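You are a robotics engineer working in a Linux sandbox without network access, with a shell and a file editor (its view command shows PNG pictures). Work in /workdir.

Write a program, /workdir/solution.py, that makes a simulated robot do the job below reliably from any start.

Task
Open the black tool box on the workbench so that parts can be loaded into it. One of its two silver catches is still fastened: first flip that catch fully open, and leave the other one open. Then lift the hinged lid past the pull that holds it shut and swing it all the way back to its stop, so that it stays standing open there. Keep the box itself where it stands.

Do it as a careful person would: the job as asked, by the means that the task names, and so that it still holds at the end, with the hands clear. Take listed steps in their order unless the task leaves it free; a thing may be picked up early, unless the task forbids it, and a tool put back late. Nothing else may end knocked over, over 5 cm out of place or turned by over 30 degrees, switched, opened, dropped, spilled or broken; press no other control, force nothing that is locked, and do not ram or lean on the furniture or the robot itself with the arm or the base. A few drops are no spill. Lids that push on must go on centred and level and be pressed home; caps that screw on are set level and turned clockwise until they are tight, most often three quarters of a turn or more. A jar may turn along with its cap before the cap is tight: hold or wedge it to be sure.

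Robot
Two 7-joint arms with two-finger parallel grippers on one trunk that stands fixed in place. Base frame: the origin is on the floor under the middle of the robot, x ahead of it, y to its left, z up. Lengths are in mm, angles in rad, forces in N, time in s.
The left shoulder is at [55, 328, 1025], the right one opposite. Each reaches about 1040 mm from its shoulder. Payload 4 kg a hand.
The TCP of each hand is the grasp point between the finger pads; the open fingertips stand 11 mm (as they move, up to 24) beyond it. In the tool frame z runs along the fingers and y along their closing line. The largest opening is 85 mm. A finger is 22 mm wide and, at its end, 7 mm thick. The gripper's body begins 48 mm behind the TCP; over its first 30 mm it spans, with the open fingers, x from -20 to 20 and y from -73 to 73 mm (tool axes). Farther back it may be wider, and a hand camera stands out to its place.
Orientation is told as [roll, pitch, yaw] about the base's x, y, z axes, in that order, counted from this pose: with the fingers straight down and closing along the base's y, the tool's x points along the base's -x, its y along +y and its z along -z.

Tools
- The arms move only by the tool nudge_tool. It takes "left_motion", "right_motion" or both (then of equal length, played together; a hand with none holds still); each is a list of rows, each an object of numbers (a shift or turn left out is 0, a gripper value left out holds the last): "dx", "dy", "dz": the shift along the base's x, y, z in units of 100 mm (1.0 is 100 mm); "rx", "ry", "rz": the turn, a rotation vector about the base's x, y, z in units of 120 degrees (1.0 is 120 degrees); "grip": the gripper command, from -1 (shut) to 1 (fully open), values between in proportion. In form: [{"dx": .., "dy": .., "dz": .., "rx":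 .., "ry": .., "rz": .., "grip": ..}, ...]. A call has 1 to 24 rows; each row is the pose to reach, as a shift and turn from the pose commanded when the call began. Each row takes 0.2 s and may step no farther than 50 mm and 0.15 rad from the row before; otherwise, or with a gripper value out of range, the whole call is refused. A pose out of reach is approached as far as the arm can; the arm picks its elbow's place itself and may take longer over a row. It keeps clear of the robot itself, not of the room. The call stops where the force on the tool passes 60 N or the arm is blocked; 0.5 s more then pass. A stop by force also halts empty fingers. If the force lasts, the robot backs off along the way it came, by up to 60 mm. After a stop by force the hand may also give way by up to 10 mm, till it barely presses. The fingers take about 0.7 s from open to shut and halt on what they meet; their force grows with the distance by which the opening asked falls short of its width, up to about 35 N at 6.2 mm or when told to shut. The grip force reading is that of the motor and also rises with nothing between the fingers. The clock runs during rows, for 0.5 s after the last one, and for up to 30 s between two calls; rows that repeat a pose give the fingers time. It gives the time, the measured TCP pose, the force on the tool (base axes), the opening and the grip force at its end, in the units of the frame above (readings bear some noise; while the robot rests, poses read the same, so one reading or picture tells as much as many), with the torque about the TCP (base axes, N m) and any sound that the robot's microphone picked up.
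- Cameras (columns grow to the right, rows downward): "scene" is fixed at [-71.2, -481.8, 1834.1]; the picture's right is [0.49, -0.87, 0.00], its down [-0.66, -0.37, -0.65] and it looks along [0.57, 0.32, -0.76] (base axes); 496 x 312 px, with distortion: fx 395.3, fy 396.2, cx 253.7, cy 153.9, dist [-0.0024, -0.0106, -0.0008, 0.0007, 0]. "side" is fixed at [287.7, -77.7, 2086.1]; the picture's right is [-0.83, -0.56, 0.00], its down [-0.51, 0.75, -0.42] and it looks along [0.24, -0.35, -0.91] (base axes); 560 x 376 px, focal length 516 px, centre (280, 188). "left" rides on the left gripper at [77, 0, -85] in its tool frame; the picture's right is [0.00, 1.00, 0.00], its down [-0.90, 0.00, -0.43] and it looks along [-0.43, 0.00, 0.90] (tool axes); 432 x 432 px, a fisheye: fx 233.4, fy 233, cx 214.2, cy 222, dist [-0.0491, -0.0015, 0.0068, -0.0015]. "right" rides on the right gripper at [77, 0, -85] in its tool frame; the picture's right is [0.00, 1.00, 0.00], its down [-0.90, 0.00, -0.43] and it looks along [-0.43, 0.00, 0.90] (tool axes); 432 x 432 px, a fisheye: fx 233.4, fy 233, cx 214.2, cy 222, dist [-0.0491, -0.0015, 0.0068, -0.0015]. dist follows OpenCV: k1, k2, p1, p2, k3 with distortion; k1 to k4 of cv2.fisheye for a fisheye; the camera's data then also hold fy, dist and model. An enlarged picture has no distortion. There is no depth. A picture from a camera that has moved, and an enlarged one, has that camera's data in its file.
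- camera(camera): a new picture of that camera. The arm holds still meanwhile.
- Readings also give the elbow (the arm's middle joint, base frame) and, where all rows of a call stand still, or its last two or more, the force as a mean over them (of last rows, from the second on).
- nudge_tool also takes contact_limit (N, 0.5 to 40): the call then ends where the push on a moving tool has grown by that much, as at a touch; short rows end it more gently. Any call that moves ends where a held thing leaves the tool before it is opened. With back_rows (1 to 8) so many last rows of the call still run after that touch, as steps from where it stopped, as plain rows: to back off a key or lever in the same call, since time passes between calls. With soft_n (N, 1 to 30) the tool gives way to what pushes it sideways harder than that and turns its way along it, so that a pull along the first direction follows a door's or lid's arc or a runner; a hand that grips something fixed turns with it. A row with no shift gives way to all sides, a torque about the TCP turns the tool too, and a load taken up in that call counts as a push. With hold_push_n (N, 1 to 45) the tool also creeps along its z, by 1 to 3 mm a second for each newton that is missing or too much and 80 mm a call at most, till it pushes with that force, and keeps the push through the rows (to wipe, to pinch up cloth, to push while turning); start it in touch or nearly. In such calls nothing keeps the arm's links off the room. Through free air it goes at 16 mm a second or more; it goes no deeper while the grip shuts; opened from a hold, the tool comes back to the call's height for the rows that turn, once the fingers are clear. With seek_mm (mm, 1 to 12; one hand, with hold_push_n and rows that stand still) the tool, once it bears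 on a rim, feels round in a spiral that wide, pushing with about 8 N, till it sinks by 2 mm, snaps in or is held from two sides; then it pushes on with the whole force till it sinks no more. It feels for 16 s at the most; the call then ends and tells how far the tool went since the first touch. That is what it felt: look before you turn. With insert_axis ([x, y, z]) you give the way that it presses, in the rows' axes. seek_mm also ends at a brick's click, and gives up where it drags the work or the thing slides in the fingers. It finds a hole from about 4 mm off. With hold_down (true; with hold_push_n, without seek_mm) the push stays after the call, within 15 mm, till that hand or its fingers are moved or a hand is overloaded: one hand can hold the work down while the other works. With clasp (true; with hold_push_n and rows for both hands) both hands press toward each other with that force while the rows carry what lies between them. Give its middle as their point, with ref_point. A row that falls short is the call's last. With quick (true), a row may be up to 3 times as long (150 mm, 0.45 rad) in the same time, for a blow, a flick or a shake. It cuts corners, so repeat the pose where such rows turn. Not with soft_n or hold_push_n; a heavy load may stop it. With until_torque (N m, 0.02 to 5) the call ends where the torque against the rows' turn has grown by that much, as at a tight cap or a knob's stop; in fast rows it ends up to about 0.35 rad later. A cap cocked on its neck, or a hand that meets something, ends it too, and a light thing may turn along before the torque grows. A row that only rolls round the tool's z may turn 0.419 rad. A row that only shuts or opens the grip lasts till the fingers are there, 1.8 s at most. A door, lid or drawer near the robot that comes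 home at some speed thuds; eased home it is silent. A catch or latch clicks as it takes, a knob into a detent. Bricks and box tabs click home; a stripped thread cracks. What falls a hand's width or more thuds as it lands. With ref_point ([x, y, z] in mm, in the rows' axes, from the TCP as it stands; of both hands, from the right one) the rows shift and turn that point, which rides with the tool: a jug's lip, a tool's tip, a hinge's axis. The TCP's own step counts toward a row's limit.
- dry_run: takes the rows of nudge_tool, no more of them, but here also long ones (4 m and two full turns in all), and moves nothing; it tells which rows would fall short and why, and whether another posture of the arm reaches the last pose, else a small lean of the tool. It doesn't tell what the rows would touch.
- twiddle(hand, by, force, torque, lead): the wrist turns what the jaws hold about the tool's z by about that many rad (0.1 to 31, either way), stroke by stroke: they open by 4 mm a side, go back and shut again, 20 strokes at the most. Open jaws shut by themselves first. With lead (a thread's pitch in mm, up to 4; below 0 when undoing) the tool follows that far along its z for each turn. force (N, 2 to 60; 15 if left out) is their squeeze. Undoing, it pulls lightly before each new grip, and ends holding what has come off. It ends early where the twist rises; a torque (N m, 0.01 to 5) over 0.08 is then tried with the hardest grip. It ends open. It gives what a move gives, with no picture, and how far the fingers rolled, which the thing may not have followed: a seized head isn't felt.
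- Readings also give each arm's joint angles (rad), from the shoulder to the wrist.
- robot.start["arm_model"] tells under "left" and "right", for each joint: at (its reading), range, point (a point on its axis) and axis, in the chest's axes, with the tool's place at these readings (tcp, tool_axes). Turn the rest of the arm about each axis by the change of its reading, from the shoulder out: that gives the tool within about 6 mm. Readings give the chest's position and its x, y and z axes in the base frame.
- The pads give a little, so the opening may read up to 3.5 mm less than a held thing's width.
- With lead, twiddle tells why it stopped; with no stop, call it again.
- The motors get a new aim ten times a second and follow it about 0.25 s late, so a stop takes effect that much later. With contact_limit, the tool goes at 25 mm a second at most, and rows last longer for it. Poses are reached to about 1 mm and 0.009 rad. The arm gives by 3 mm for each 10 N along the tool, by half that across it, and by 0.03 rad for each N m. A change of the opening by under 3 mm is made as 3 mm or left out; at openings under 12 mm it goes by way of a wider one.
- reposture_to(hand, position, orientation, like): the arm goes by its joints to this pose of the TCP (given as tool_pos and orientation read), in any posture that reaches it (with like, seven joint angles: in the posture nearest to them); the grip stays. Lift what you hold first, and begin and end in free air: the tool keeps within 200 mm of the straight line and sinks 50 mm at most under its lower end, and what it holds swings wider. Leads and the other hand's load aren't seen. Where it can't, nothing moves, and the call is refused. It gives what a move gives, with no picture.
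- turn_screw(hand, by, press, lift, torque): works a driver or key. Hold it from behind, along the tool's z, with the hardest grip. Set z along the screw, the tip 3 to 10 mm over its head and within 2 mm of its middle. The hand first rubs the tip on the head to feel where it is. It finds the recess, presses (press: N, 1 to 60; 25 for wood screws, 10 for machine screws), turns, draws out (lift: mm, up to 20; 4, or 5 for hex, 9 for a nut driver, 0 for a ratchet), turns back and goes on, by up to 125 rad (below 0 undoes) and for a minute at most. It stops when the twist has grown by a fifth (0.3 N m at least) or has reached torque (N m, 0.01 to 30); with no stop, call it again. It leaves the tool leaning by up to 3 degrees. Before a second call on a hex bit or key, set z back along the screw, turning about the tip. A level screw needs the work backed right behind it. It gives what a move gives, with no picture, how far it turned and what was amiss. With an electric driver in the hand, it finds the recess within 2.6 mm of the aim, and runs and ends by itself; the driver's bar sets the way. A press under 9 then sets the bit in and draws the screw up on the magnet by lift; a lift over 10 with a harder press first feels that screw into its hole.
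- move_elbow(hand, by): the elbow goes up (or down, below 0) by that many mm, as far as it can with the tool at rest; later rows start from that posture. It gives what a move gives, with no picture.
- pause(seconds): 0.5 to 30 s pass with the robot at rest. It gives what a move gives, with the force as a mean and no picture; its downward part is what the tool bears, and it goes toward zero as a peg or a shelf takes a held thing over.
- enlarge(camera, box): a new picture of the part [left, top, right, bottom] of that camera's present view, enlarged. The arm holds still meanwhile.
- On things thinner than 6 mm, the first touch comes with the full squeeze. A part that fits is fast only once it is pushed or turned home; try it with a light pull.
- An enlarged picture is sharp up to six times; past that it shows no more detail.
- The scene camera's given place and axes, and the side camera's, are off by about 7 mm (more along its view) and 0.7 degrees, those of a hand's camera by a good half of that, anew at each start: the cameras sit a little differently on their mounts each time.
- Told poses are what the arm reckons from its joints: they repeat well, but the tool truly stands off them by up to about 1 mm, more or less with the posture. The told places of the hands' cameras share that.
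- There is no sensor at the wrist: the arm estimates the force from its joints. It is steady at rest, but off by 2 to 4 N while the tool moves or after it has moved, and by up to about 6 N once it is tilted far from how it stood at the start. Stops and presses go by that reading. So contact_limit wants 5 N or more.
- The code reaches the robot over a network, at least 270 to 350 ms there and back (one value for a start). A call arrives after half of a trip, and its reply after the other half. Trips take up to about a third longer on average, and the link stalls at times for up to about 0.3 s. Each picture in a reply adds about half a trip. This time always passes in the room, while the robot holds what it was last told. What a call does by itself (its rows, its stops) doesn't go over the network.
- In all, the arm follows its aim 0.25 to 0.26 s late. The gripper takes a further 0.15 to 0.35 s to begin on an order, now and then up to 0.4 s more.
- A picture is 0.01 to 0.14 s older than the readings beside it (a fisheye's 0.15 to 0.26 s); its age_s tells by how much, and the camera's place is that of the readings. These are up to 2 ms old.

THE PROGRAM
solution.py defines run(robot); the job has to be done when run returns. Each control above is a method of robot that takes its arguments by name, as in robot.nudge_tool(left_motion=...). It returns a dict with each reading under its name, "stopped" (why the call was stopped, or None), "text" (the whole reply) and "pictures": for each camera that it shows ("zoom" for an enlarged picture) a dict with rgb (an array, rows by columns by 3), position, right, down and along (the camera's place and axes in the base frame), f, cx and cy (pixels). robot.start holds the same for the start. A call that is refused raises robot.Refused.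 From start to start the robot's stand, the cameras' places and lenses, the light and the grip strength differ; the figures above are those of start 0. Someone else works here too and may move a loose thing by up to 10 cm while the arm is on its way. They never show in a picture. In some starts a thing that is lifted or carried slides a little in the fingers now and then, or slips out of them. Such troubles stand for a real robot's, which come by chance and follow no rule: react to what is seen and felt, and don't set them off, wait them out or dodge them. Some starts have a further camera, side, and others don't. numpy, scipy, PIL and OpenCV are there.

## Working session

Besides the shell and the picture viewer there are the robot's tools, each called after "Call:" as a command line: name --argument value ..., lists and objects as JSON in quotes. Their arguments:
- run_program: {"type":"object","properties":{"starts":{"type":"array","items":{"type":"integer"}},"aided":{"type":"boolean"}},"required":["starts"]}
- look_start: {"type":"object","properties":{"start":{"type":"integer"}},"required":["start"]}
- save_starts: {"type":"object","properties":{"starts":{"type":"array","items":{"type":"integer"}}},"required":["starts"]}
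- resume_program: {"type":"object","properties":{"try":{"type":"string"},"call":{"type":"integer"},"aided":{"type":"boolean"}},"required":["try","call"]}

Start 0 reads:
time_s: 0.0
left_tool_pos: [373.9, 335.5, 1129.6]
left_orientation: [0.0, -0.002, 0.0]
left_force: [0.0, 0.0, 0.0]
left_wrist_torque: [0.0, 0.0, 0.0]
left_finger_gap: 85.1
left_gripper_force: 0.1
left_joint angles: [-1.901, -0.36, -1.351, 1.569, -0.353, 1.648, -2.606]
left_elbow: [100.0, 181.1, 1416.1]
right_tool_pos: [277.7, -366.5, 1250.4]
right_orientation: [0.0, 0.0, 0.0]
right_force: [0.0, 0.0, 0.0]
right_wrist_torque: [0.0, 0.0, 0.0]
right_finger_gap: 85.1
right_gripper_force: 0.0
right_joint angles: [-1.443, -0.278, -0.778, 1.326, -0.215, 2.009, -2.548]
right_elbow: [38.0, -212.0, 1428.1]
chest position: [-0.1, 0.2, 1025.0]
chest axes: [[1.0, -0.0004, 0.0], [0.0004, 1.0, 0.0], [0.0, 0.0, 1.0]]
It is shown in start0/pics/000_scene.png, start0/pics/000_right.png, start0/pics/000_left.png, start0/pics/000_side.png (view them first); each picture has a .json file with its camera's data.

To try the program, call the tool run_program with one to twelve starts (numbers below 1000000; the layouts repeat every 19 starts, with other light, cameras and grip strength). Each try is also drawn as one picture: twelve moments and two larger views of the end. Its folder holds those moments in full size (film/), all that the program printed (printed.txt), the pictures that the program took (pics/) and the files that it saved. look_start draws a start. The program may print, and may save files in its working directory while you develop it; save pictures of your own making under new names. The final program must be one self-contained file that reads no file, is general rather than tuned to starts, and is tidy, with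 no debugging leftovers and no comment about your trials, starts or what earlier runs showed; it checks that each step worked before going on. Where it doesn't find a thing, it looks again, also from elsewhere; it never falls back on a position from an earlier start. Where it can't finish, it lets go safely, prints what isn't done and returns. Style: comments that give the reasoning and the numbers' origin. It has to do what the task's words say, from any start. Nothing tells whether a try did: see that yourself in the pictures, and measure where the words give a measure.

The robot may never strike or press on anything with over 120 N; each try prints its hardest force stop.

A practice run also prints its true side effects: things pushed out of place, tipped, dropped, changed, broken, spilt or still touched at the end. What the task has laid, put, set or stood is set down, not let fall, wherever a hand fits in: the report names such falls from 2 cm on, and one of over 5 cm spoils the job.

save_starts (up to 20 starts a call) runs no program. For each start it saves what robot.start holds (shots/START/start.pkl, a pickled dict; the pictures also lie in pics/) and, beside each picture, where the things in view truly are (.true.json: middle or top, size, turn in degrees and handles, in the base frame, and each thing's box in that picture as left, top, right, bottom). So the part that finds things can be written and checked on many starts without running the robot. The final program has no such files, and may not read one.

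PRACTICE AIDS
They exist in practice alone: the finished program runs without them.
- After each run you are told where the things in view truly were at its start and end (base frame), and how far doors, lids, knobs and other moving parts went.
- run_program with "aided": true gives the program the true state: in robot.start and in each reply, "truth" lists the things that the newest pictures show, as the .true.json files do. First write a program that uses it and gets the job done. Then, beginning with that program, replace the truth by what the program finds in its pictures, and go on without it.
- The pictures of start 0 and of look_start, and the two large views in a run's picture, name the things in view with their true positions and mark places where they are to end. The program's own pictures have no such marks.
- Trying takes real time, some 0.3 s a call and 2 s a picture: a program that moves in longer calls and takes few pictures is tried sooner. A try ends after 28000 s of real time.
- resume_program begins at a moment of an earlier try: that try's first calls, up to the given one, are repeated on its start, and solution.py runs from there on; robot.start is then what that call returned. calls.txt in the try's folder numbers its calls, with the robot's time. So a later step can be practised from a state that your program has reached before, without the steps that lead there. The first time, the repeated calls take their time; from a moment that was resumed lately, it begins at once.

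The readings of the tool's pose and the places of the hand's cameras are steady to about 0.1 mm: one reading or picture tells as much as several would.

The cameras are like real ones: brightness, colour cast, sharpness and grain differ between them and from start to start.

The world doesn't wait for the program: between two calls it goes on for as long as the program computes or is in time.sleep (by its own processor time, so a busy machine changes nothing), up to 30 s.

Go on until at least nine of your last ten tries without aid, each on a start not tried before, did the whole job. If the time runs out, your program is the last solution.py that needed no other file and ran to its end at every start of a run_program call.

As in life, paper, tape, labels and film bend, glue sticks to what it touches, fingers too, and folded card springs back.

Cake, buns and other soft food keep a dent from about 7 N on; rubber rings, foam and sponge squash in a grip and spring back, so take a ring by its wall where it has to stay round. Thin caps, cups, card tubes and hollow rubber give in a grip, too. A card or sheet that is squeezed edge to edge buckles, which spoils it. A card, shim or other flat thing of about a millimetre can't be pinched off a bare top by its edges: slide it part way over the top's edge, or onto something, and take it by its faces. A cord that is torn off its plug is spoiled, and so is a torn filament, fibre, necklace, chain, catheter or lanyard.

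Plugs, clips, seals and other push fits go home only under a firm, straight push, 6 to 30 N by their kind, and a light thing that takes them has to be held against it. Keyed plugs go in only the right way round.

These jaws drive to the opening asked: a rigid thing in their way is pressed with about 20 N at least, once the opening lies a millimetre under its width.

```bash
cd /workdir; ls -laR . | head -50; cat start0/pics/*.json
```

```text
.:
total 16
drwxr-xr-x  4 agent agent 4096 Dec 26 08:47 .
drwxr-xr-x 22 root  root  4096 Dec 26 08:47 ..
drwxr-xr-x  2 agent agent 4096 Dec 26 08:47 pics
drwxr-xr-x  3 agent agent 4096 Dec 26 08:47 start0

./pics:
total 8
drwxr-xr-x 2 agent agent 4096 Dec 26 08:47 .
drwxr-xr-x 4 agent agent 4096 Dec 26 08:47 ..

./start0:
total 12
drwxr-xr-x 3 agent agent 4096 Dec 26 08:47 .
drwxr-xr-x 4 agent agent 4096 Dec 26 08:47 ..
drwxr-xr-x 2 agent agent 4096 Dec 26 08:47 pics

./start0/pics:
total 1164
drwxr-xr-x 2 agent agent   4096 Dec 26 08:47 .
drwxr-xr-x 3 agent agent   4096 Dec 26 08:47 ..
-rw-r--r-- 1 agent agent    273 Jan  1  1970 000_left.json
-rw-r--r-- 1 agent agent 272903 Jan  1  1970 000_left.png
-rw-r--r-- 1 agent agent    272 Jan  1  1970 000_right.json
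-rw-r--r-- 1 agent agent 267686 Jan  1  1970 000_right.png
-rw-r--r-- 1 agent agent    277 Jan  1  1970 000_scene.json
-rw-r--r-- 1 agent agent 242482 Jan  1  1970 000_scene.png
-rw-r--r-- 1 agent agent    197 Jan  1  1970 000_side.json
-rw-r--r-- 1 agent agent 373690 Jan  1  1970 000_side.png
{"position": [296.6, 335.6, 1213.2], "right": [-0.0001, 1.0, -0.0006], "down": [0.9022, 0.0004, 0.4313], "along": [0.4313, -0.0005, -0.9022], "f": 233.4, "cx": 214.2, "cy": 222.0, "fy": 233.0, "dist": [-0.0491, -0.0015, 0.0068, -0.0015], "model": "fisheye", "age_s": 0.236}{"position": [201.2, -365.7, 1336.0], "right": [-0.0002, 1.0, -0.0002], "down": [0.9033, 0.0003, 0.429], "along": [0.429, -0.0001, -0.9033], "f": 233.4, "cx": 214.2, "cy": 222.0, "fy": 233.0, "dist": [-0.0491, -0.0015, 0.0068, -0.0015], "model": "fisheye", "age_s": 0.166}{"position": [-71.2, -481.8, 1834.1], "right": [0.4884, -0.8726, 0.0], "down": [-0.6644, -0.3719, -0.6483], "along": [0.5657, 0.3166, -0.7614], "f": 395.3, "cx": 253.7, "cy": 153.9, "fy": 396.2, "dist": [-0.0024, -0.0106, -0.0008, 0.0007, 0], "model": "radial", "age_s": 0.073}{"position": [287.7, -77.7, 2086.1], "right": [-0.8279, -0.5609, 0.0], "down": [-0.5081, 0.7499, -0.4237], "along": [0.2377, -0.3508, -0.9058], "f": 516.5, "cx": 280.0, "cy": 188.0, "age_s": 0.073}
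```

View /workdir/start0/pics/000_scene.png

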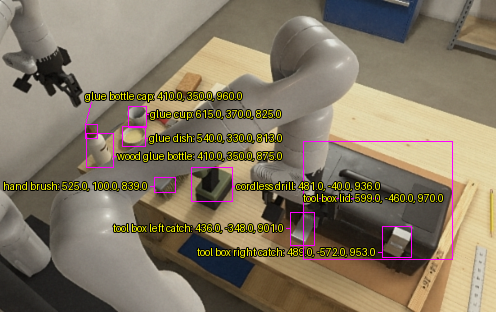

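View /workdir/start0/pics/000_right.png

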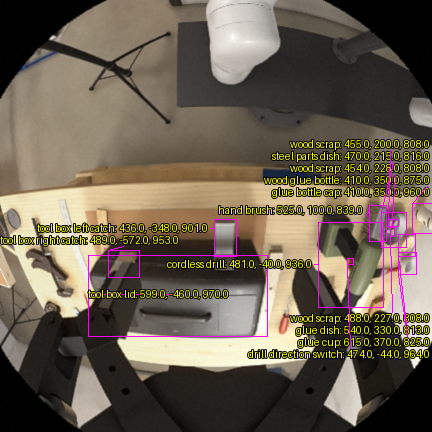

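View /workdir/start0/pics/000_left.png

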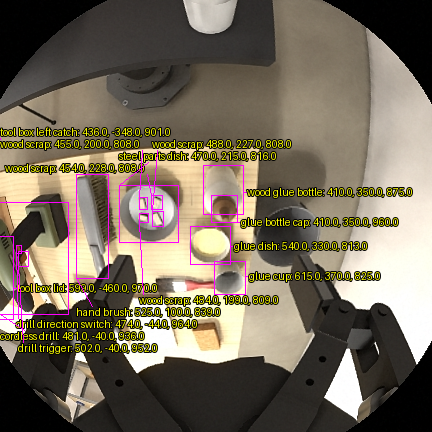

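View /workdir/start0/pics/000_side.png

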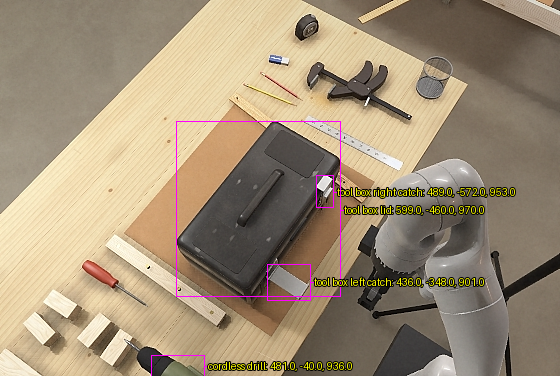

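Call:
save_starts --starts '[0,1,2,3,4,5,6,7,8,9,10,11,12,13,14,15,16,17,18]'

```text
shots/0: start.pkl, pics/000_scene.true.json, pics/000_right.true.json, pics/000_left.true.json, pics/000_side.true.json
shots/1: start.pkl, pics/000_scene.true.json, pics/000_right.true.json, pics/000_left.true.json, pics/000_side.true.json
shots/2: start.pkl, pics/000_scene.true.json, pics/000_right.true.json, pics/000_left.true.json, pics/000_side.true.json
shots/3: start.pkl, pics/000_scene.true.json, pics/000_right.true.json, pics/000_left.true.json, pics/000_side.true.json
shots/4: start.pkl, pics/000_scene.true.json, pics/000_right.true.json, pics/000_left.true.json, pics/000_side.true.json
shots/5: start.pkl, pics/000_scene.true.json, pics/000_right.true.json, pics/000_left.true.json, pics/000_side.true.json
shots/6: start.pkl, pics/000_scene.true.json, pics/000_right.true.json, pics/000_left.true.json, pics/000_side.true.json
shots/7: start.pkl, pics/000_scene.true.json, pics/000_right.true.json, pics/000_left.true.json, pics/000_side.true.json
shots/8: start.pkl, pics/000_scene.true.json, pics/000_right.true.json, pics/000_left.true.json, pics/000_side.true.json
shots/9: start.pkl, pics/000_scene.true.json, pics/000_right.true.json, pics/000_left.true.json, pics/000_side.true.json
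shots/10: start.pkl, pics/000_scene.true.json, pics/000_right.true.json, pics/000_left.true.json, pics/000_side.true.json
shots/11: start.pkl, pics/000_scene.true.json, pics/000_right.true.json, pics/000_left.true.json, pics/000_side.true.json
shots/12: start.pkl, pics/000_scene.true.json, pics/000_right.true.json, pics/000_left.true.json, pics/000_side.true.json
shots/13: start.pkl, pics/000_scene.true.json, pics/000_right.true.json, pics/000_left.true.json, pics/000_side.true.json
shots/14: start.pkl, pics/000_scene.true.json, pics/000_right.true.json, pics/000_left.true.json, pics/000_side.true.json
shots/15: start.pkl, pics/000_scene.true.json, pics/000_right.true.json, pics/000_left.true.json, pics/000_side.true.json
shots/16: start.pkl, pics/000_scene.true.json, pics/000_right.true.json, pics/000_left.true.json, pics/000_side.true.json
shots/17: start.pkl, pics/000_scene.true.json, pics/000_right.true.json, pics/000_left.true.json, pics/000_side.true.json
shots/18: start.pkl, pics/000_scene.true.json, pics/000_right.true.json, pics/000_left.true.json, pics/000_side.true.json
```

```bash
cd /workdir; ls -R shots | head -40; nproc; free -g; python3 -c "import cv2,scipy,numpy;print(cv2.__version__,scipy.__version__,numpy.__version__)"; pip list 2>/dev/null
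```

```text
shots:
0
1
10
11
12
13
14
15
16
17
18
2
3
4
5
6
7
8
9

shots/0:
pics
start.pkl

shots/0/pics:
000_left.json
000_left.png
000_left.true.json
000_right.json
000_right.png
000_right.true.json
000_scene.json
000_scene.png
000_scene.true.json
000_side.json
000_side.png
000_side.true.json

shots/1:
2
               total        used        free      shared  buff/cache   available
Mem:               3           0           3           0           0           3
Swap:              0           0           0
4.12.0 1.16.1 2.3.5
```

```bash
cd /workdir; cat shots/0/pics/000_side.true.json; echo; python3 -c "
import pickle
s=pickle.load(open('shots/0/start.pkl','rb'))
for k,v in s.items():
    if k=='pictures':
        for c,p in v.items(): print(c,{a:(b.shape if hasattr(b,'shape') and a=='rgb' else b) for a,b in p.items()})
    else: print(k,repr(v))
"
```

```text
{"time_s": 0.0, "things": [{"name": "tool box right catch", "centre": [489.0, -572.0, 953.0], "handles": [[482.0, -572.0, 951.0]], "moves": "turns", "axis": [0.0, -1.0, 0.0], "pivot": [489.0, -572.0, 900.0], "now": -0.0, "shut_open": [0.0, 90.0], "box": [316, 175, 333, 207]}, {"name": "tool box lid", "centre": [599.0, -460.0, 970.0], "handles": [[493.0, -460.0, 934.0]], "moves": "turns", "axis": [0.0, 1.0, 0.0], "pivot": [706.0, -460.0, 928.0], "now": -0.0, "shut_open": [0.0, 105.0], "box": [176, 121, 340, 296]}, {"name": "glue bottle cap", "centre": [410.0, 350.0, 960.0], "size": [32.0, 32.0, 42.0], "yaw": 90.0, "tilt": 0, "foot_top_z": [939.0, 981.0]}, {"name": "wood glue bottle", "centre": [410.0, 350.0, 875.0], "size": [54.0, 54.0, 150.0], "yaw": 90.0, "tilt": 0, "foot_top_z": [800.0, 950.0]}, {"name": "wood scrap", "centre": [454.0, 228.0, 808.0], "size": [20.0, 16.0, 8.0], "yaw": 150.0, "tilt": 0, "foot_top_z":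 [804.0, 812.0]}, {"name": "steel parts dish", "centre": [470.0, 215.0, 816.0], "size": [116.0, 113.0, 31.0], "yaw": 180.0, "tilt": 0, "foot_top_z": [800.0, 831.0]}, {"name": "wood scrap", "centre": [488.0, 227.0, 808.0], "size": [26.0, 14.0, 8.0], "yaw": -160.0, "tilt": 0, "foot_top_z": [804.0, 812.0]}, {"name": "wood scrap", "centre": [455.0, 200.0, 808.0], "size": [22.0, 12.0, 8.0], "yaw": -175.0, "tilt": 0, "foot_top_z": [804.0, 812.0]}, {"name": "glue dish", "centre": [540.0, 330.0, 813.0], "size": [80.0, 78.0, 27.0], "yaw": 180.0, "tilt": 0, "foot_top_z": [800.0, 827.0]}, {"name": "wood scrap", "centre": [484.0, 199.0, 809.0], "size": [18.0, 12.0, 10.0], "yaw": -105.0, "tilt": 0, "foot_top_z": [804.0, 814.0]}, {"name": "hand brush", "centre": [525.0, 100.0, 839.0], "size": [284.0, 36.0, 78.0], "yaw": 180.0, "tilt": 0, "foot_top_z": [800.0, 878.0], "handles": [[610.0, 100.0, 863.0]]}, {"name": "tool box left catch", "centre": [436.0, -348.0, 901.0], "handles": [[438.0, -348.0, 893.0]], "moves": "turns", "axis": [0.0, -1.0, 0.0], "pivot": [489.0, -348.0, 900.0], "now": 90.0, "shut_open": [0.0, 90.0], "box": [267, 264, 310, 300]}, {"name": "glue cup", "centre": [615.0, 370.0, 825.0], "size": [64.0, 62.0, 50.0], "yaw": 180.0, "tilt": 0, "foot_top_z": [800.0, 850.0]}, {"name": "drill direction switch", "centre": [474.0, -44.0, 964.0], "moves": "slides", "axis": [0.0, -1.0, 0.0], "now": 4.0, "shut_open": [-4.0, 4.0]}, {"name": "cordless drill", "centre": [481.0, -40.0, 936.0], "size": [146.0, 72.0, 179.0], "yaw": 0.0, "tilt": 180, "foot_top_z": [846.0, 1025.0], "box": [151, 355, 204, 376]}, {"name": "drill trigger", "centre": [502.0, -40.0, 952.0], "moves": "slides", "axis": [-1.0, 0.0, 0.0], "now": -0.0, "shut_open": [0.0, 9.0]}]}
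stopped None
text 'time_s: 0.0\nleft_tool_pos: [373.9, 335.5, 1129.6]\nleft_orientation: [0.0, -0.002, 0.0]\nleft_force: [0.0, 0.0, 0.0]\nleft_wrist_torque: [0.0, 0.0, 0.0]\nleft_finger_gap: 85.1\nleft_gripper_force: 0.1\nleft_joint angles: [-1.901, -0.36, -1.351, 1.569, -0.353, 1.648, -2.606]\nleft_elbow: [100.0, 181.1, 1416.1]\nright_tool_pos: [277.7, -366.5, 1250.4]\nright_orientation: [0.0, 0.0, 0.0]\nright_force: [0.0, 0.0, 0.0]\nright_wrist_torque: [0.0, 0.0, 0.0]\nright_finger_gap: 85.1\nright_gripper_force: 0.0\nright_joint angles: [-1.443, -0.278, -0.778, 1.326, -0.215, 2.009, -2.548]\nright_elbow: [38.0, -212.0, 1428.1]\nchest position: [-0.1, 0.2, 1025.0]\nchest axes: [[1.0, -0.0004, 0.0], [0.0004, 1.0, 0.0], [0.0, 0.0, 1.0]]'
time_s 0.0
left_tool_pos [373.9, 335.5, 1129.6]
left_orientation [0.0, -0.002, 0.0]
left_force [0.0, 0.0, 0.0]
left_wrist_torque [0.0, 0.0, 0.0]
left_finger_gap 85.1
left_gripper_force 0.1
left_joint angles [-1.901, -0.36, -1.351, 1.569, -0.353, 1.648, -2.606]
left_elbow [100.0, 181.1, 1416.1]
right_tool_pos [277.7, -366.5, 1250.4]
right_orientation [0.0, 0.0, 0.0]
right_force [0.0, 0.0, 0.0]
right_wrist_torque [0.0, 0.0, 0.0]
right_finger_gap 85.1
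right_gripper_force 0.0
right_joint angles [-1.443, -0.278, -0.778, 1.326, -0.215, 2.009, -2.548]
right_elbow [38.0, -212.0, 1428.1]
chest position [-0.1, 0.2, 1025.0]
chest axes [[1.0, -0.0004, 0.0], [0.0004, 1.0, 0.0], [0.0, 0.0, 1.0]]
scene {'position': array([ -71.2, -481.8, 1834.1]), 'right': array([ 0.4884, -0.8726,  0.    ]), 'down': array([-0.6644, -0.3719, -0.6483]), 'along': array([ 0.5657,  0.3166, -0.7614]), 'f': 395.3, 'cx': 253.7, 'cy': 153.9, 'fy': 396.2, 'dist': array([-0.0024, -0.0106, -0.0008,  0.0007,  0.    ]), 'model': 'radial', 'age_s': 0.073, 'rgb': (312, 496, 3)}
right {'position': array([ 201.2, -365.7, 1336. ]), 'right': array([-2.e-04,  1.e+00, -2.e-04]), 'down': array([9.033e-01, 3.000e-04, 4.290e-01]), 'along': array([ 4.290e-01, -1.000e-04, -9.033e-01]), 'f': 233.4, 'cx': 214.2, 'cy': 222.0, 'fy': 233.0, 'dist': array([-0.0491, -0.0015,  0.0068, -0.0015]), 'model': 'fisheye', 'age_s': 0.166, 'rgb': (432, 432, 3)}
left {'position': array([ 296.6,  335.6, 1213.2]), 'right': array([-1.e-04,  1.e+00, -6.e-04]), 'down': array([9.022e-01, 4.000e-04, 4.313e-01]), 'along': array([ 4.313e-01, -5.000e-04, -9.022e-01]), 'f': 233.4, 'cx': 214.2, 'cy': 222.0, 'fy': 233.0, 'dist': array([-0.0491, -0.0015,  0.0068, -0.0015]), 'model': 'fisheye', 'age_s': 0.236, 'rgb': (432, 432, 3)}
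side {'position': array([ 287.7,  -77.7, 2086.1]), 'right': array([-0.8279, -0.5609,  0.    ]), 'down': array([-0.5081,  0.7499, -0.4237]), 'along': array([ 0.2377, -0.3508, -0.9058]), 'f': 516.5, 'cx': 280.0, 'cy': 188.0, 'age_s': 0.073, 'rgb': (376, 560, 3)}
arm_model {'left': {'at': [-1.90066, -0.35936, -1.35106, 1.56888, -0.35238, 1.64759, -2.60595], 'range': [[-3.05433, 3.05433], [-2.19911, 2.19911], [-3.05433, 3.05433], [0.03491, 2.53073], [-3.05433, 3.05433], [-2.04204, 2.04204], [-3.05433, 3.05433]], 'point': [[60.0, 330.0, -128.4], [54.9, 328.3, 0.0], [72.9, 256.2, 196.9], [100.0, 181.1, 391.7], [281.9, 282.1, 405.9], [372.9, 335.8, 414.2], [373.3, 335.7, 246.7]], 'axis': [[0.0, 0.0, -1.0], [-0.9461, -0.324, 0.0], [0.1139, -0.3327, 0.9361], [-0.5022, 0.7938, 0.3432], [0.8575, 0.5085, 0.0785], [-0.51, 0.8602, -0.0009], [0.002, 0.0001, -1.0]], 'slides': [False, False, False, False, False, False, False], 'tcp': [373.6, 335.7, 104.7], 'tool_axes': [[-1.0, 0.0004, -0.002], [0.0004, 1.0, 0.0001], [0.002, 0.0001, -1.0]]}, 'right': {'at': [-1.44391, -0.27768, -0.77772, 1.32558, -0.21415, 2.008, -2.54801], 'range': [[-3.05433, 3.05433], [-2.19911, 2.19911], [-3.05433, 3.05433], [0.03491, 2.53073], [-3.05433, 3.05433], [-2.04204, 2.04204], [-3.05433, 3.05433]], 'point': [[60.0, -330.0, -128.4], [54.7, -330.7, 0.0], [41.0, -274.3, 202.3], [37.7, -212.2, 403.4], [198.2, -313.1, 490.3], [277.8, -366.7, 535.1], [277.9, -366.5, 367.7]], 'axis': [[0.0, 0.0, 1.0], [0.992, 0.1266, 0.0], [0.0347, -0.2719, -0.9617], [0.6214, 0.7595, -0.1923], [-0.7509, 0.5072, -0.4229], [0.5597, 0.8287, 0.0002], [0.0003, -0.0005, 1.0]], 'slides': [False, False, False, False, False, False, False], 'tcp': [277.8, -366.4, 225.6], 'tool_axes': [[-1.0, 0.0004, 0.0003], [0.0004, 1.0, 0.0005], [-0.0003, 0.0005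, -1.0]]}}
```

```bash
cd /workdir; python3 -c "
import json,glob,pickle
for i in range(19):
    d={}
    for f in glob.glob(f'shots/{i}/pics/*.true.json'):
        j=json.load(open(f))
        L=j if isinstance(j,list) else j.get('things',j)
        for t in L:
            d[t['name']]=t
    s=pickle.load(open(f'shots/{i}/start.pkl','rb'))
    print(i,list(s['pictures']),s['left_tool_pos'],s['right_tool_pos'],s['chest position'])
    for k,t in d.items():
        if 'tool box' in k or k=='cordless drill': print('   ',{a:b for a,b in t.items() if a!='box'})
"
```

```text
0 ['scene', 'right', 'left', 'side'] [373.9, 335.5, 1129.6] [277.7, -366.5, 1250.4] [-0.1, 0.2, 1025.0]
    {'name': 'tool box right catch', 'centre': [489.0, -572.0, 953.0], 'handles': [[482.0, -572.0, 951.0]], 'moves': 'turns', 'axis': [0.0, -1.0, 0.0], 'pivot': [489.0, -572.0, 900.0], 'now': -0.0, 'shut_open': [0.0, 90.0]}
    {'name': 'tool box lid', 'centre': [599.0, -460.0, 970.0], 'handles': [[493.0, -460.0, 934.0]], 'moves': 'turns', 'axis': [0.0, 1.0, 0.0], 'pivot': [706.0, -460.0, 928.0], 'now': -0.0, 'shut_open': [0.0, 105.0]}
    {'name': 'tool box left catch', 'centre': [436.0, -348.0, 901.0], 'handles': [[438.0, -348.0, 893.0]], 'moves': 'turns', 'axis': [0.0, -1.0, 0.0], 'pivot': [489.0, -348.0, 900.0], 'now': 90.0, 'shut_open': [0.0, 90.0]}
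    {'name': 'cordless drill', 'centre': [481.0, -40.0, 936.0], 'size': [146.0, 72.0, 179.0], 'yaw': 0.0, 'tilt': 180, 'foot_top_z': [846.0, 1025.0]}
1 ['scene', 'right', 'left', 'side'] [346.1, 147.4, 1250.2] [353.2, -129.2, 1271.5] [-0.1, -0.1, 1024.7]
    {'name': 'tool box right catch', 'centre': [821.0, -58.0, 953.0], 'handles': [[816.0, -64.0, 951.0]], 'moves': 'turns', 'axis': [0.71, -0.71, 0.0], 'pivot': [821.0, -59.0, 900.0], 'now': -0.0, 'shut_open': [0.0, 90.0]}
    {'name': 'tool box lid', 'centre': [820.0, 98.0, 970.0], 'handles': [[745.0, 23.0, 934.0]], 'moves': 'turns', 'axis': [-0.71, 0.71, 0.0], 'pivot': [895.0, 174.0, 928.0], 'now': -0.0, 'shut_open': [0.0, 105.0]}
    {'name': 'cordless drill', 'centre': [439.0, 312.0, 936.0], 'size': [146.0, 72.0, 179.0], 'yaw': 45.0, 'tilt': 180, 'foot_top_z': [846.0, 1025.0]}
2 ['scene', 'right', 'left', 'side'] [333.8, 175.5, 1251.3] [357.8, -115.8, 1250.7] [-0.1, 0.1, 1024.7]
    {'name': 'tool box right catch', 'centre': [857.0, -23.0, 953.0], 'handles': [[851.0, -28.0, 951.0]], 'moves': 'turns', 'axis': [0.71, -0.71, 0.0], 'pivot': [856.0, -23.0, 900.0], 'now': -0.0, 'shut_open': [0.0, 90.0]}
    {'name': 'tool box lid', 'centre': [855.0, 134.0, 970.0], 'handles': [[780.0, 59.0, 934.0]], 'moves': 'turns', 'axis': [-0.71, 0.71, 0.0], 'pivot': [931.0, 209.0, 928.0], 'now': -0.0, 'shut_open': [0.0, 105.0]}
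    {'name': 'cordless drill', 'centre': [474.0, 347.0, 936.0], 'size': [146.0, 72.0, 179.0], 'yaw': 45.0, 'tilt': 180, 'foot_top_z': [846.0, 1025.0]}
3 ['scene', 'right', 'left', 'side'] [373.8, 335.3, 1129.2] [300.3, -348.4, 1250.5] [0.0, -0.1, 1025.0]
    {'name': 'tool box right catch', 'centre': [489.0, -572.0, 953.0], 'handles': [[482.0, -572.0, 951.0]], 'moves': 'turns', 'axis': [0.0, -1.0, 0.0], 'pivot': [489.0, -572.0, 900.0], 'now': -0.0, 'shut_open': [0.0, 90.0]}
    {'name': 'tool box lid', 'centre': [599.0, -460.0, 970.0], 'handles': [[493.0, -460.0, 934.0]], 'moves': 'turns', 'axis': [0.0, 1.0, 0.0], 'pivot': [706.0, -460.0, 928.0], 'now': -0.0, 'shut_open': [0.0, 105.0]}
    {'name': 'tool box left catch', 'centre': [436.0, -348.0, 901.0], 'handles': [[438.0, -348.0, 893.0]], 'moves': 'turns', 'axis': [0.0, -1.0, 0.0], 'pivot': [489.0, -348.0, 900.0], 'now': 90.0, 'shut_open': [0.0, 90.0]}
    {'name': 'cordless drill', 'centre': [481.0, -40.0, 936.0], 'size': [146.0, 72.0, 179.0], 'yaw': 0.0, 'tilt': 180, 'foot_top_z': [846.0, 1025.0]}
4 ['scene', 'right', 'left', 'side'] [346.0, 149.8, 1250.1] [333.2, -175.0, 1251.0] [0.1, -0.1, 1025.1]
    {'name': 'tool box right catch', 'centre': [821.0, -58.0, 953.0], 'handles': [[816.0, -64.0, 951.0]], 'moves': 'turns', 'axis': [0.71, -0.71, 0.0], 'pivot': [821.0, -59.0, 900.0], 'now': -0.0, 'shut_open': [0.0, 90.0]}
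    {'name': 'tool box lid', 'centre': [820.0, 98.0, 970.0], 'handles': [[745.0, 23.0, 934.0]], 'moves': 'turns', 'axis': [-0.71, 0.71, 0.0], 'pivot': [895.0, 174.0, 928.0], 'now': -0.0, 'shut_open': [0.0, 105.0]}
    {'name': 'cordless drill', 'centre': [439.0, 312.0, 936.0], 'size': [146.0, 72.0, 179.0], 'yaw': 45.0, 'tilt': 180, 'foot_top_z': [846.0, 1025.0]}
5 ['scene', 'right', 'left', 'side'] [330.1, 181.0, 1250.8] [340.1, -160.3, 1250.6] [-0.0, 0.1, 1024.9]
    {'name': 'tool box right catch', 'centre': [857.0, -23.0, 953.0], 'handles': [[851.0, -28.0, 951.0]], 'moves': 'turns', 'axis': [0.71, -0.71, 0.0], 'pivot': [856.0, -23.0, 900.0], 'now': -0.0, 'shut_open': [0.0, 90.0]}
    {'name': 'tool box lid', 'centre': [855.0, 134.0, 970.0], 'handles': [[780.0, 59.0, 934.0]], 'moves': 'turns', 'axis': [-0.71, 0.71, 0.0], 'pivot': [931.0, 209.0, 928.0], 'now': -0.0, 'shut_open': [0.0, 105.0]}
    {'name': 'cordless drill', 'centre': [474.0, 347.0, 936.0], 'size': [146.0, 72.0, 179.0], 'yaw': 45.0, 'tilt': 180, 'foot_top_z': [846.0, 1025.0]}
6 ['scene', 'right', 'left', 'side'] [374.2, 334.9, 1129.5] [309.8, -339.1, 1250.6] [0.1, 0.1, 1024.8]
    {'name': 'tool box right catch', 'centre': [489.0, -572.0, 953.0], 'handles': [[482.0, -572.0, 951.0]], 'moves': 'turns', 'axis': [0.0, -1.0, 0.0], 'pivot': [489.0, -572.0, 900.0], 'now': -0.0, 'shut_open': [0.0, 90.0]}
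    {'name': 'tool box lid', 'centre': [599.0, -460.0, 970.0], 'handles': [[493.0, -460.0, 934.0]], 'moves': 'turns', 'axis': [0.0, 1.0, 0.0], 'pivot': [706.0, -460.0, 928.0], 'now': -0.0, 'shut_open': [0.0, 105.0]}
    {'name': 'tool box left catch', 'centre': [436.0, -348.0, 901.0], 'handles': [[438.0, -348.0, 893.0]], 'moves': 'turns', 'axis': [0.0, -1.0, 0.0], 'pivot': [489.0, -348.0, 900.0], 'now': 90.0, 'shut_open': [0.0, 90.0]}
    {'name': 'cordless drill', 'centre': [481.0, -40.0, 936.0], 'size': [146.0, 72.0, 179.0], 'yaw': 0.0, 'tilt': 180, 'foot_top_z': [846.0, 1025.0]}
7 ['scene', 'right', 'left', 'side'] [345.1, 151.1, 1250.4] [339.0, -162.7, 1250.6] [-0.0, 0.1, 1024.7]
    {'name': 'tool box right catch', 'centre': [821.0, -58.0, 953.0], 'handles': [[816.0, -64.0, 951.0]], 'moves': 'turns', 'axis': [0.71, -0.71, 0.0], 'pivot': [821.0, -59.0, 900.0], 'now': -0.0, 'shut_open': [0.0, 90.0]}
    {'name': 'tool box lid', 'centre': [820.0, 98.0, 970.0], 'handles': [[745.0, 23.0, 934.0]], 'moves': 'turns', 'axis': [-0.71, 0.71, 0.0], 'pivot': [895.0, 174.0, 928.0], 'now': -0.0, 'shut_open': [0.0, 105.0]}
    {'name': 'cordless drill', 'centre': [439.0, 312.0, 936.0], 'size': [146.0, 72.0, 179.0], 'yaw': 45.0, 'tilt': 180, 'foot_top_z': [846.0, 1025.0]}
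8 ['scene', 'right', 'left', 'side'] [344.8, 150.7, 1250.7] [355.6, -122.6, 1250.5] [-0.1, -0.0, 1024.9]
    {'name': 'tool box right catch', 'centre': [857.0, -23.0, 953.0], 'handles': [[851.0, -28.0, 951.0]], 'moves': 'turns', 'axis': [0.71, -0.71, 0.0], 'pivot': [856.0, -23.0, 900.0], 'now': -0.0, 'shut_open': [0.0, 90.0]}
    {'name': 'tool box lid', 'centre': [855.0, 134.0, 970.0], 'handles': [[780.0, 59.0, 934.0]], 'moves': 'turns', 'axis': [-0.71, 0.71, 0.0], 'pivot': [931.0, 209.0, 928.0], 'now': -0.0, 'shut_open': [0.0, 105.0]}
    {'name': 'cordless drill', 'centre': [474.0, 347.0, 936.0], 'size': [146.0, 72.0, 179.0], 'yaw': 45.0, 'tilt': 180, 'foot_top_z': [846.0, 1025.0]}
9 ['scene', 'right', 'left', 'side'] [357.9, 115.7, 1250.6] [340.1, -159.8, 1250.5] [0.0, 0.1, 1024.9]
    {'name': 'tool box right catch', 'centre': [821.0, -58.0, 953.0], 'handles': [[816.0, -63.0, 951.0]], 'moves': 'turns', 'axis': [0.71, -0.71, 0.0], 'pivot': [821.0, -59.0, 900.0], 'now': -0.0, 'shut_open': [0.0, 90.0]}
    {'name': 'tool box lid', 'centre': [820.0, 98.0, 970.0], 'handles': [[745.0, 23.0, 934.0]], 'moves': 'turns', 'axis': [-0.71, 0.71, 0.0], 'pivot': [895.0, 174.0, 928.0], 'now': -0.0, 'shut_open': [0.0, 105.0]}
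    {'name': 'cordless drill', 'centre': [439.0, 312.0, 936.0], 'size': [146.0, 72.0, 179.0], 'yaw': 45.0, 'tilt': 180, 'foot_top_z': [846.0, 1025.0]}
    {'name': 'tool box left catch', 'centre': [626.0, 63.0, 901.0], 'handles': [[627.0, 64.0, 893.0]], 'moves': 'turns', 'axis': [0.71, -0.71, 0.0], 'pivot': [663.0, 100.0, 900.0], 'now': 90.0, 'shut_open': [0.0, 90.0]}
10 ['scene', 'right', 'left', 'side'] [332.9, 176.2, 1250.1] [354.7, -124.4, 1249.8] [-0.1, 0.0, 1024.9]
    {'name': 'tool box right catch', 'centre': [857.0, -23.0, 953.0], 'handles': [[851.0, -28.0, 951.0]], 'moves': 'turns', 'axis': [0.71, -0.71, 0.0], 'pivot': [856.0, -23.0, 900.0], 'now': -0.0, 'shut_open': [0.0, 90.0]}
    {'name': 'tool box lid', 'centre': [855.0, 134.0, 970.0], 'handles': [[780.0, 59.0, 934.0]], 'moves': 'turns', 'axis': [-0.71, 0.71, 0.0], 'pivot': [931.0, 209.0, 928.0], 'now': -0.0, 'shut_open': [0.0, 105.0]}
    {'name': 'cordless drill', 'centre': [474.0, 347.0, 936.0], 'size': [146.0, 72.0, 179.0], 'yaw': 45.0, 'tilt': 180, 'foot_top_z': [846.0, 1025.0]}
11 ['scene', 'right', 'left', 'side'] [346.7, 145.4, 1272.5] [360.0, -108.3, 1250.6] [-0.0, -0.1, 1024.9]
    {'name': 'tool box right catch', 'centre': [821.0, -58.0, 953.0], 'handles': [[816.0, -63.0, 951.0]], 'moves': 'turns', 'axis': [0.71, -0.71, 0.0], 'pivot': [821.0, -59.0, 900.0], 'now': -0.0, 'shut_open': [0.0, 90.0]}
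    {'name': 'tool box lid', 'centre': [820.0, 98.0, 970.0], 'handles': [[745.0, 23.0, 934.0]], 'moves': 'turns', 'axis': [-0.71, 0.71, 0.0], 'pivot': [895.0, 174.0, 928.0], 'now': -0.0, 'shut_open': [0.0, 105.0]}
    {'name': 'cordless drill', 'centre': [439.0, 312.0, 936.0], 'size': [146.0, 72.0, 179.0], 'yaw': 45.0, 'tilt': 180, 'foot_top_z': [846.0, 1025.0]}
12 ['scene', 'right', 'left', 'side'] [349.8, 138.5, 1250.3] [340.5, -160.8, 1250.4] [0.0, 0.0, 1024.7]
    {'name': 'tool box right catch', 'centre': [857.0, -23.0, 953.0], 'handles': [[851.0, -28.0, 951.0]], 'moves': 'turns', 'axis': [0.71, -0.71, 0.0], 'pivot': [856.0, -23.0, 900.0], 'now': -0.0, 'shut_open': [0.0, 90.0]}
    {'name': 'tool box lid', 'centre': [855.0, 134.0, 970.0], 'handles': [[780.0, 59.0, 934.0]], 'moves': 'turns', 'axis': [-0.71, 0.71, 0.0], 'pivot': [931.0, 209.0, 928.0], 'now': -0.0, 'shut_open': [0.0, 105.0]}
    {'name': 'cordless drill', 'centre': [474.0, 347.0, 936.0], 'size': [146.0, 72.0, 179.0], 'yaw': 45.0, 'tilt': 180, 'foot_top_z': [846.0, 1025.0]}
13 ['scene', 'right', 'left', 'side'] [338.9, 162.9, 1250.5] [336.0, -169.9, 1250.5] [0.0, -0.1, 1024.9]
    {'name': 'tool box right catch', 'centre': [821.0, -58.0, 953.0], 'handles': [[816.0, -63.0, 951.0]], 'moves': 'turns', 'axis': [0.71, -0.71, 0.0], 'pivot': [821.0, -59.0, 900.0], 'now': -0.0, 'shut_open': [0.0, 90.0]}
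    {'name': 'tool box lid', 'centre': [820.0, 98.0, 970.0], 'handles': [[745.0, 23.0, 934.0]], 'moves': 'turns', 'axis': [-0.71, 0.71, 0.0], 'pivot': [895.0, 174.0, 928.0], 'now': -0.0, 'shut_open': [0.0, 105.0]}
    {'name': 'cordless drill', 'centre': [439.0, 312.0, 936.0], 'size': [146.0, 72.0, 179.0], 'yaw': 45.0, 'tilt': 180, 'foot_top_z': [846.0, 1025.0]}
14 ['scene', 'right', 'left', 'side'] [326.9, 185.6, 1250.8] [362.7, -100.1, 1250.5] [-0.1, 0.2, 1024.9]
    {'name': 'tool box right catch', 'centre': [857.0, -23.0, 953.0], 'handles': [[851.0, -28.0, 951.0]], 'moves': 'turns', 'axis': [0.71, -0.71, 0.0], 'pivot': [856.0, -23.0, 900.0], 'now': -0.0, 'shut_open': [0.0, 90.0]}
    {'name': 'tool box lid', 'centre': [855.0, 134.0, 970.0], 'handles': [[780.0, 59.0, 934.0]], 'moves': 'turns', 'axis': [-0.71, 0.71, 0.0], 'pivot': [931.0, 209.0, 928.0], 'now': -0.0, 'shut_open': [0.0, 105.0]}
    {'name': 'cordless drill', 'centre': [474.0, 347.0, 936.0], 'size': [146.0, 72.0, 179.0], 'yaw': 45.0, 'tilt': 180, 'foot_top_z': [846.0, 1025.0]}
15 ['scene', 'right', 'left', 'side'] [344.0, 150.0, 1250.1] [359.0, -113.9, 1250.5] [0.1, 0.2, 1024.9]
    {'name': 'tool box right catch', 'centre': [821.0, -58.0, 953.0], 'handles': [[816.0, -63.0, 951.0]], 'moves': 'turns', 'axis': [0.71, -0.71, 0.0], 'pivot': [821.0, -59.0, 900.0], 'now': -0.0, 'shut_open': [0.0, 90.0]}
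    {'name': 'tool box lid', 'centre': [820.0, 98.0, 970.0], 'handles': [[745.0, 23.0, 934.0]], 'moves': 'turns', 'axis': [-0.71, 0.71, 0.0], 'pivot': [895.0, 174.0, 928.0], 'now': -0.0, 'shut_open': [0.0, 105.0]}
    {'name': 'cordless drill', 'centre': [439.0, 312.0, 936.0], 'size': [146.0, 72.0, 179.0], 'yaw': 45.0, 'tilt': 180, 'foot_top_z': [846.0, 1025.0]}
16 ['scene', 'right', 'left', 'side'] [345.8, 148.2, 1250.6] [341.0, -159.9, 1250.5] [-0.0, -0.1, 1024.8]
    {'name': 'tool box right catch', 'centre': [857.0, -23.0, 953.0], 'handles': [[851.0, -28.0, 951.0]], 'moves': 'turns', 'axis': [0.71, -0.71, 0.0], 'pivot': [856.0, -23.0, 900.0], 'now': -0.0, 'shut_open': [0.0, 90.0]}
    {'name': 'tool box lid', 'centre': [855.0, 134.0, 970.0], 'handles': [[780.0, 59.0, 934.0]], 'moves': 'turns', 'axis': [-0.71, 0.71, 0.0], 'pivot': [931.0, 209.0, 928.0], 'now': -0.0, 'shut_open': [0.0, 105.0]}
    {'name': 'cordless drill', 'centre': [474.0, 347.0, 936.0], 'size': [146.0, 72.0, 179.0], 'yaw': 45.0, 'tilt': 180, 'foot_top_z': [846.0, 1025.0]}
17 ['scene', 'right', 'left', 'side'] [340.1, 161.5, 1250.4] [337.2, -167.2, 1250.7] [-0.1, 0.1, 1024.9]
    {'name': 'tool box right catch', 'centre': [821.0, -58.0, 953.0], 'handles': [[816.0, -64.0, 951.0]], 'moves': 'turns', 'axis': [0.71, -0.71, 0.0], 'pivot': [821.0, -59.0, 900.0], 'now': -0.0, 'shut_open': [0.0, 90.0]}
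    {'name': 'tool box lid', 'centre': [820.0, 98.0, 970.0], 'handles': [[745.0, 23.0, 934.0]], 'moves': 'turns', 'axis': [-0.71, 0.71, 0.0], 'pivot': [895.0, 174.0, 928.0], 'now': -0.0, 'shut_open': [0.0, 105.0]}
    {'name': 'cordless drill', 'centre': [439.0, 312.0, 936.0], 'size': [146.0, 72.0, 179.0], 'yaw': 45.0, 'tilt': 180, 'foot_top_z': [846.0, 1025.0]}
18 ['scene', 'right', 'left', 'side'] [351.9, 132.2, 1251.3] [361.7, -103.6, 1250.6] [0.0, -0.1, 1024.7]
    {'name': 'tool box right catch', 'centre': [857.0, -23.0, 953.0], 'handles': [[851.0, -28.0, 951.0]], 'moves': 'turns', 'axis': [0.71, -0.71, 0.0], 'pivot': [856.0, -23.0, 900.0], 'now': -0.0, 'shut_open': [0.0, 90.0]}
    {'name': 'tool box lid', 'centre': [855.0, 134.0, 970.0], 'handles': [[780.0, 59.0, 934.0]], 'moves': 'turns', 'axis': [-0.71, 0.71, 0.0], 'pivot': [931.0, 209.0, 928.0], 'now': -0.0, 'shut_open': [0.0, 105.0]}
    {'name': 'cordless drill', 'centre': [474.0, 347.0, 936.0], 'size': [146.0, 72.0, 179.0], 'yaw': 45.0, 'tilt': 180, 'foot_top_z': [846.0, 1025.0]}
```

```bash
cd /workdir; mkdir -p v; cat > mont.py <<'E'
import cv2,numpy as np,sys
def mont(ims,cols,out,scale=1,labels=None):
    h=max(i.shape[0] for i in ims);w=max(i.shape[1] for i in ims)
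    rows=(len(ims)+cols-1)//cols
    M=np.zeros((rows*h,cols*w,3),np.uint8)
    for k,i in enumerate(ims):
        i=i.copy()
        if i.ndim==2: i=cv2.cvtColor(i,cv2.COLOR_GRAY2BGR)
        if labels: cv2.putText(i,str(labels[k]),(5,18),0,0.6,(0,255,255),2)
        M[k//cols*h:k//cols*h+i.shape[0],k%cols*w:k%cols*w+i.shape[1]]=i
    if scale!=1: M=cv2.resize(M,None,fx=scale,fy=scale,interpolation=cv2.INTER_CUBIC if scale>1 else cv2.INTER_AREA)
    cv2.imwrite(out,M)
E
python3 -c "
from mont import *
for c in ['scene','side','right','left']:
    mont([cv2.imread(f'shots/{i}/pics/000_{c}.png') for i in range(19)],4 if c in('scene','side') else 5,f'v/{c}.png',labels=range(19))
"
```

```text
(no output)
```

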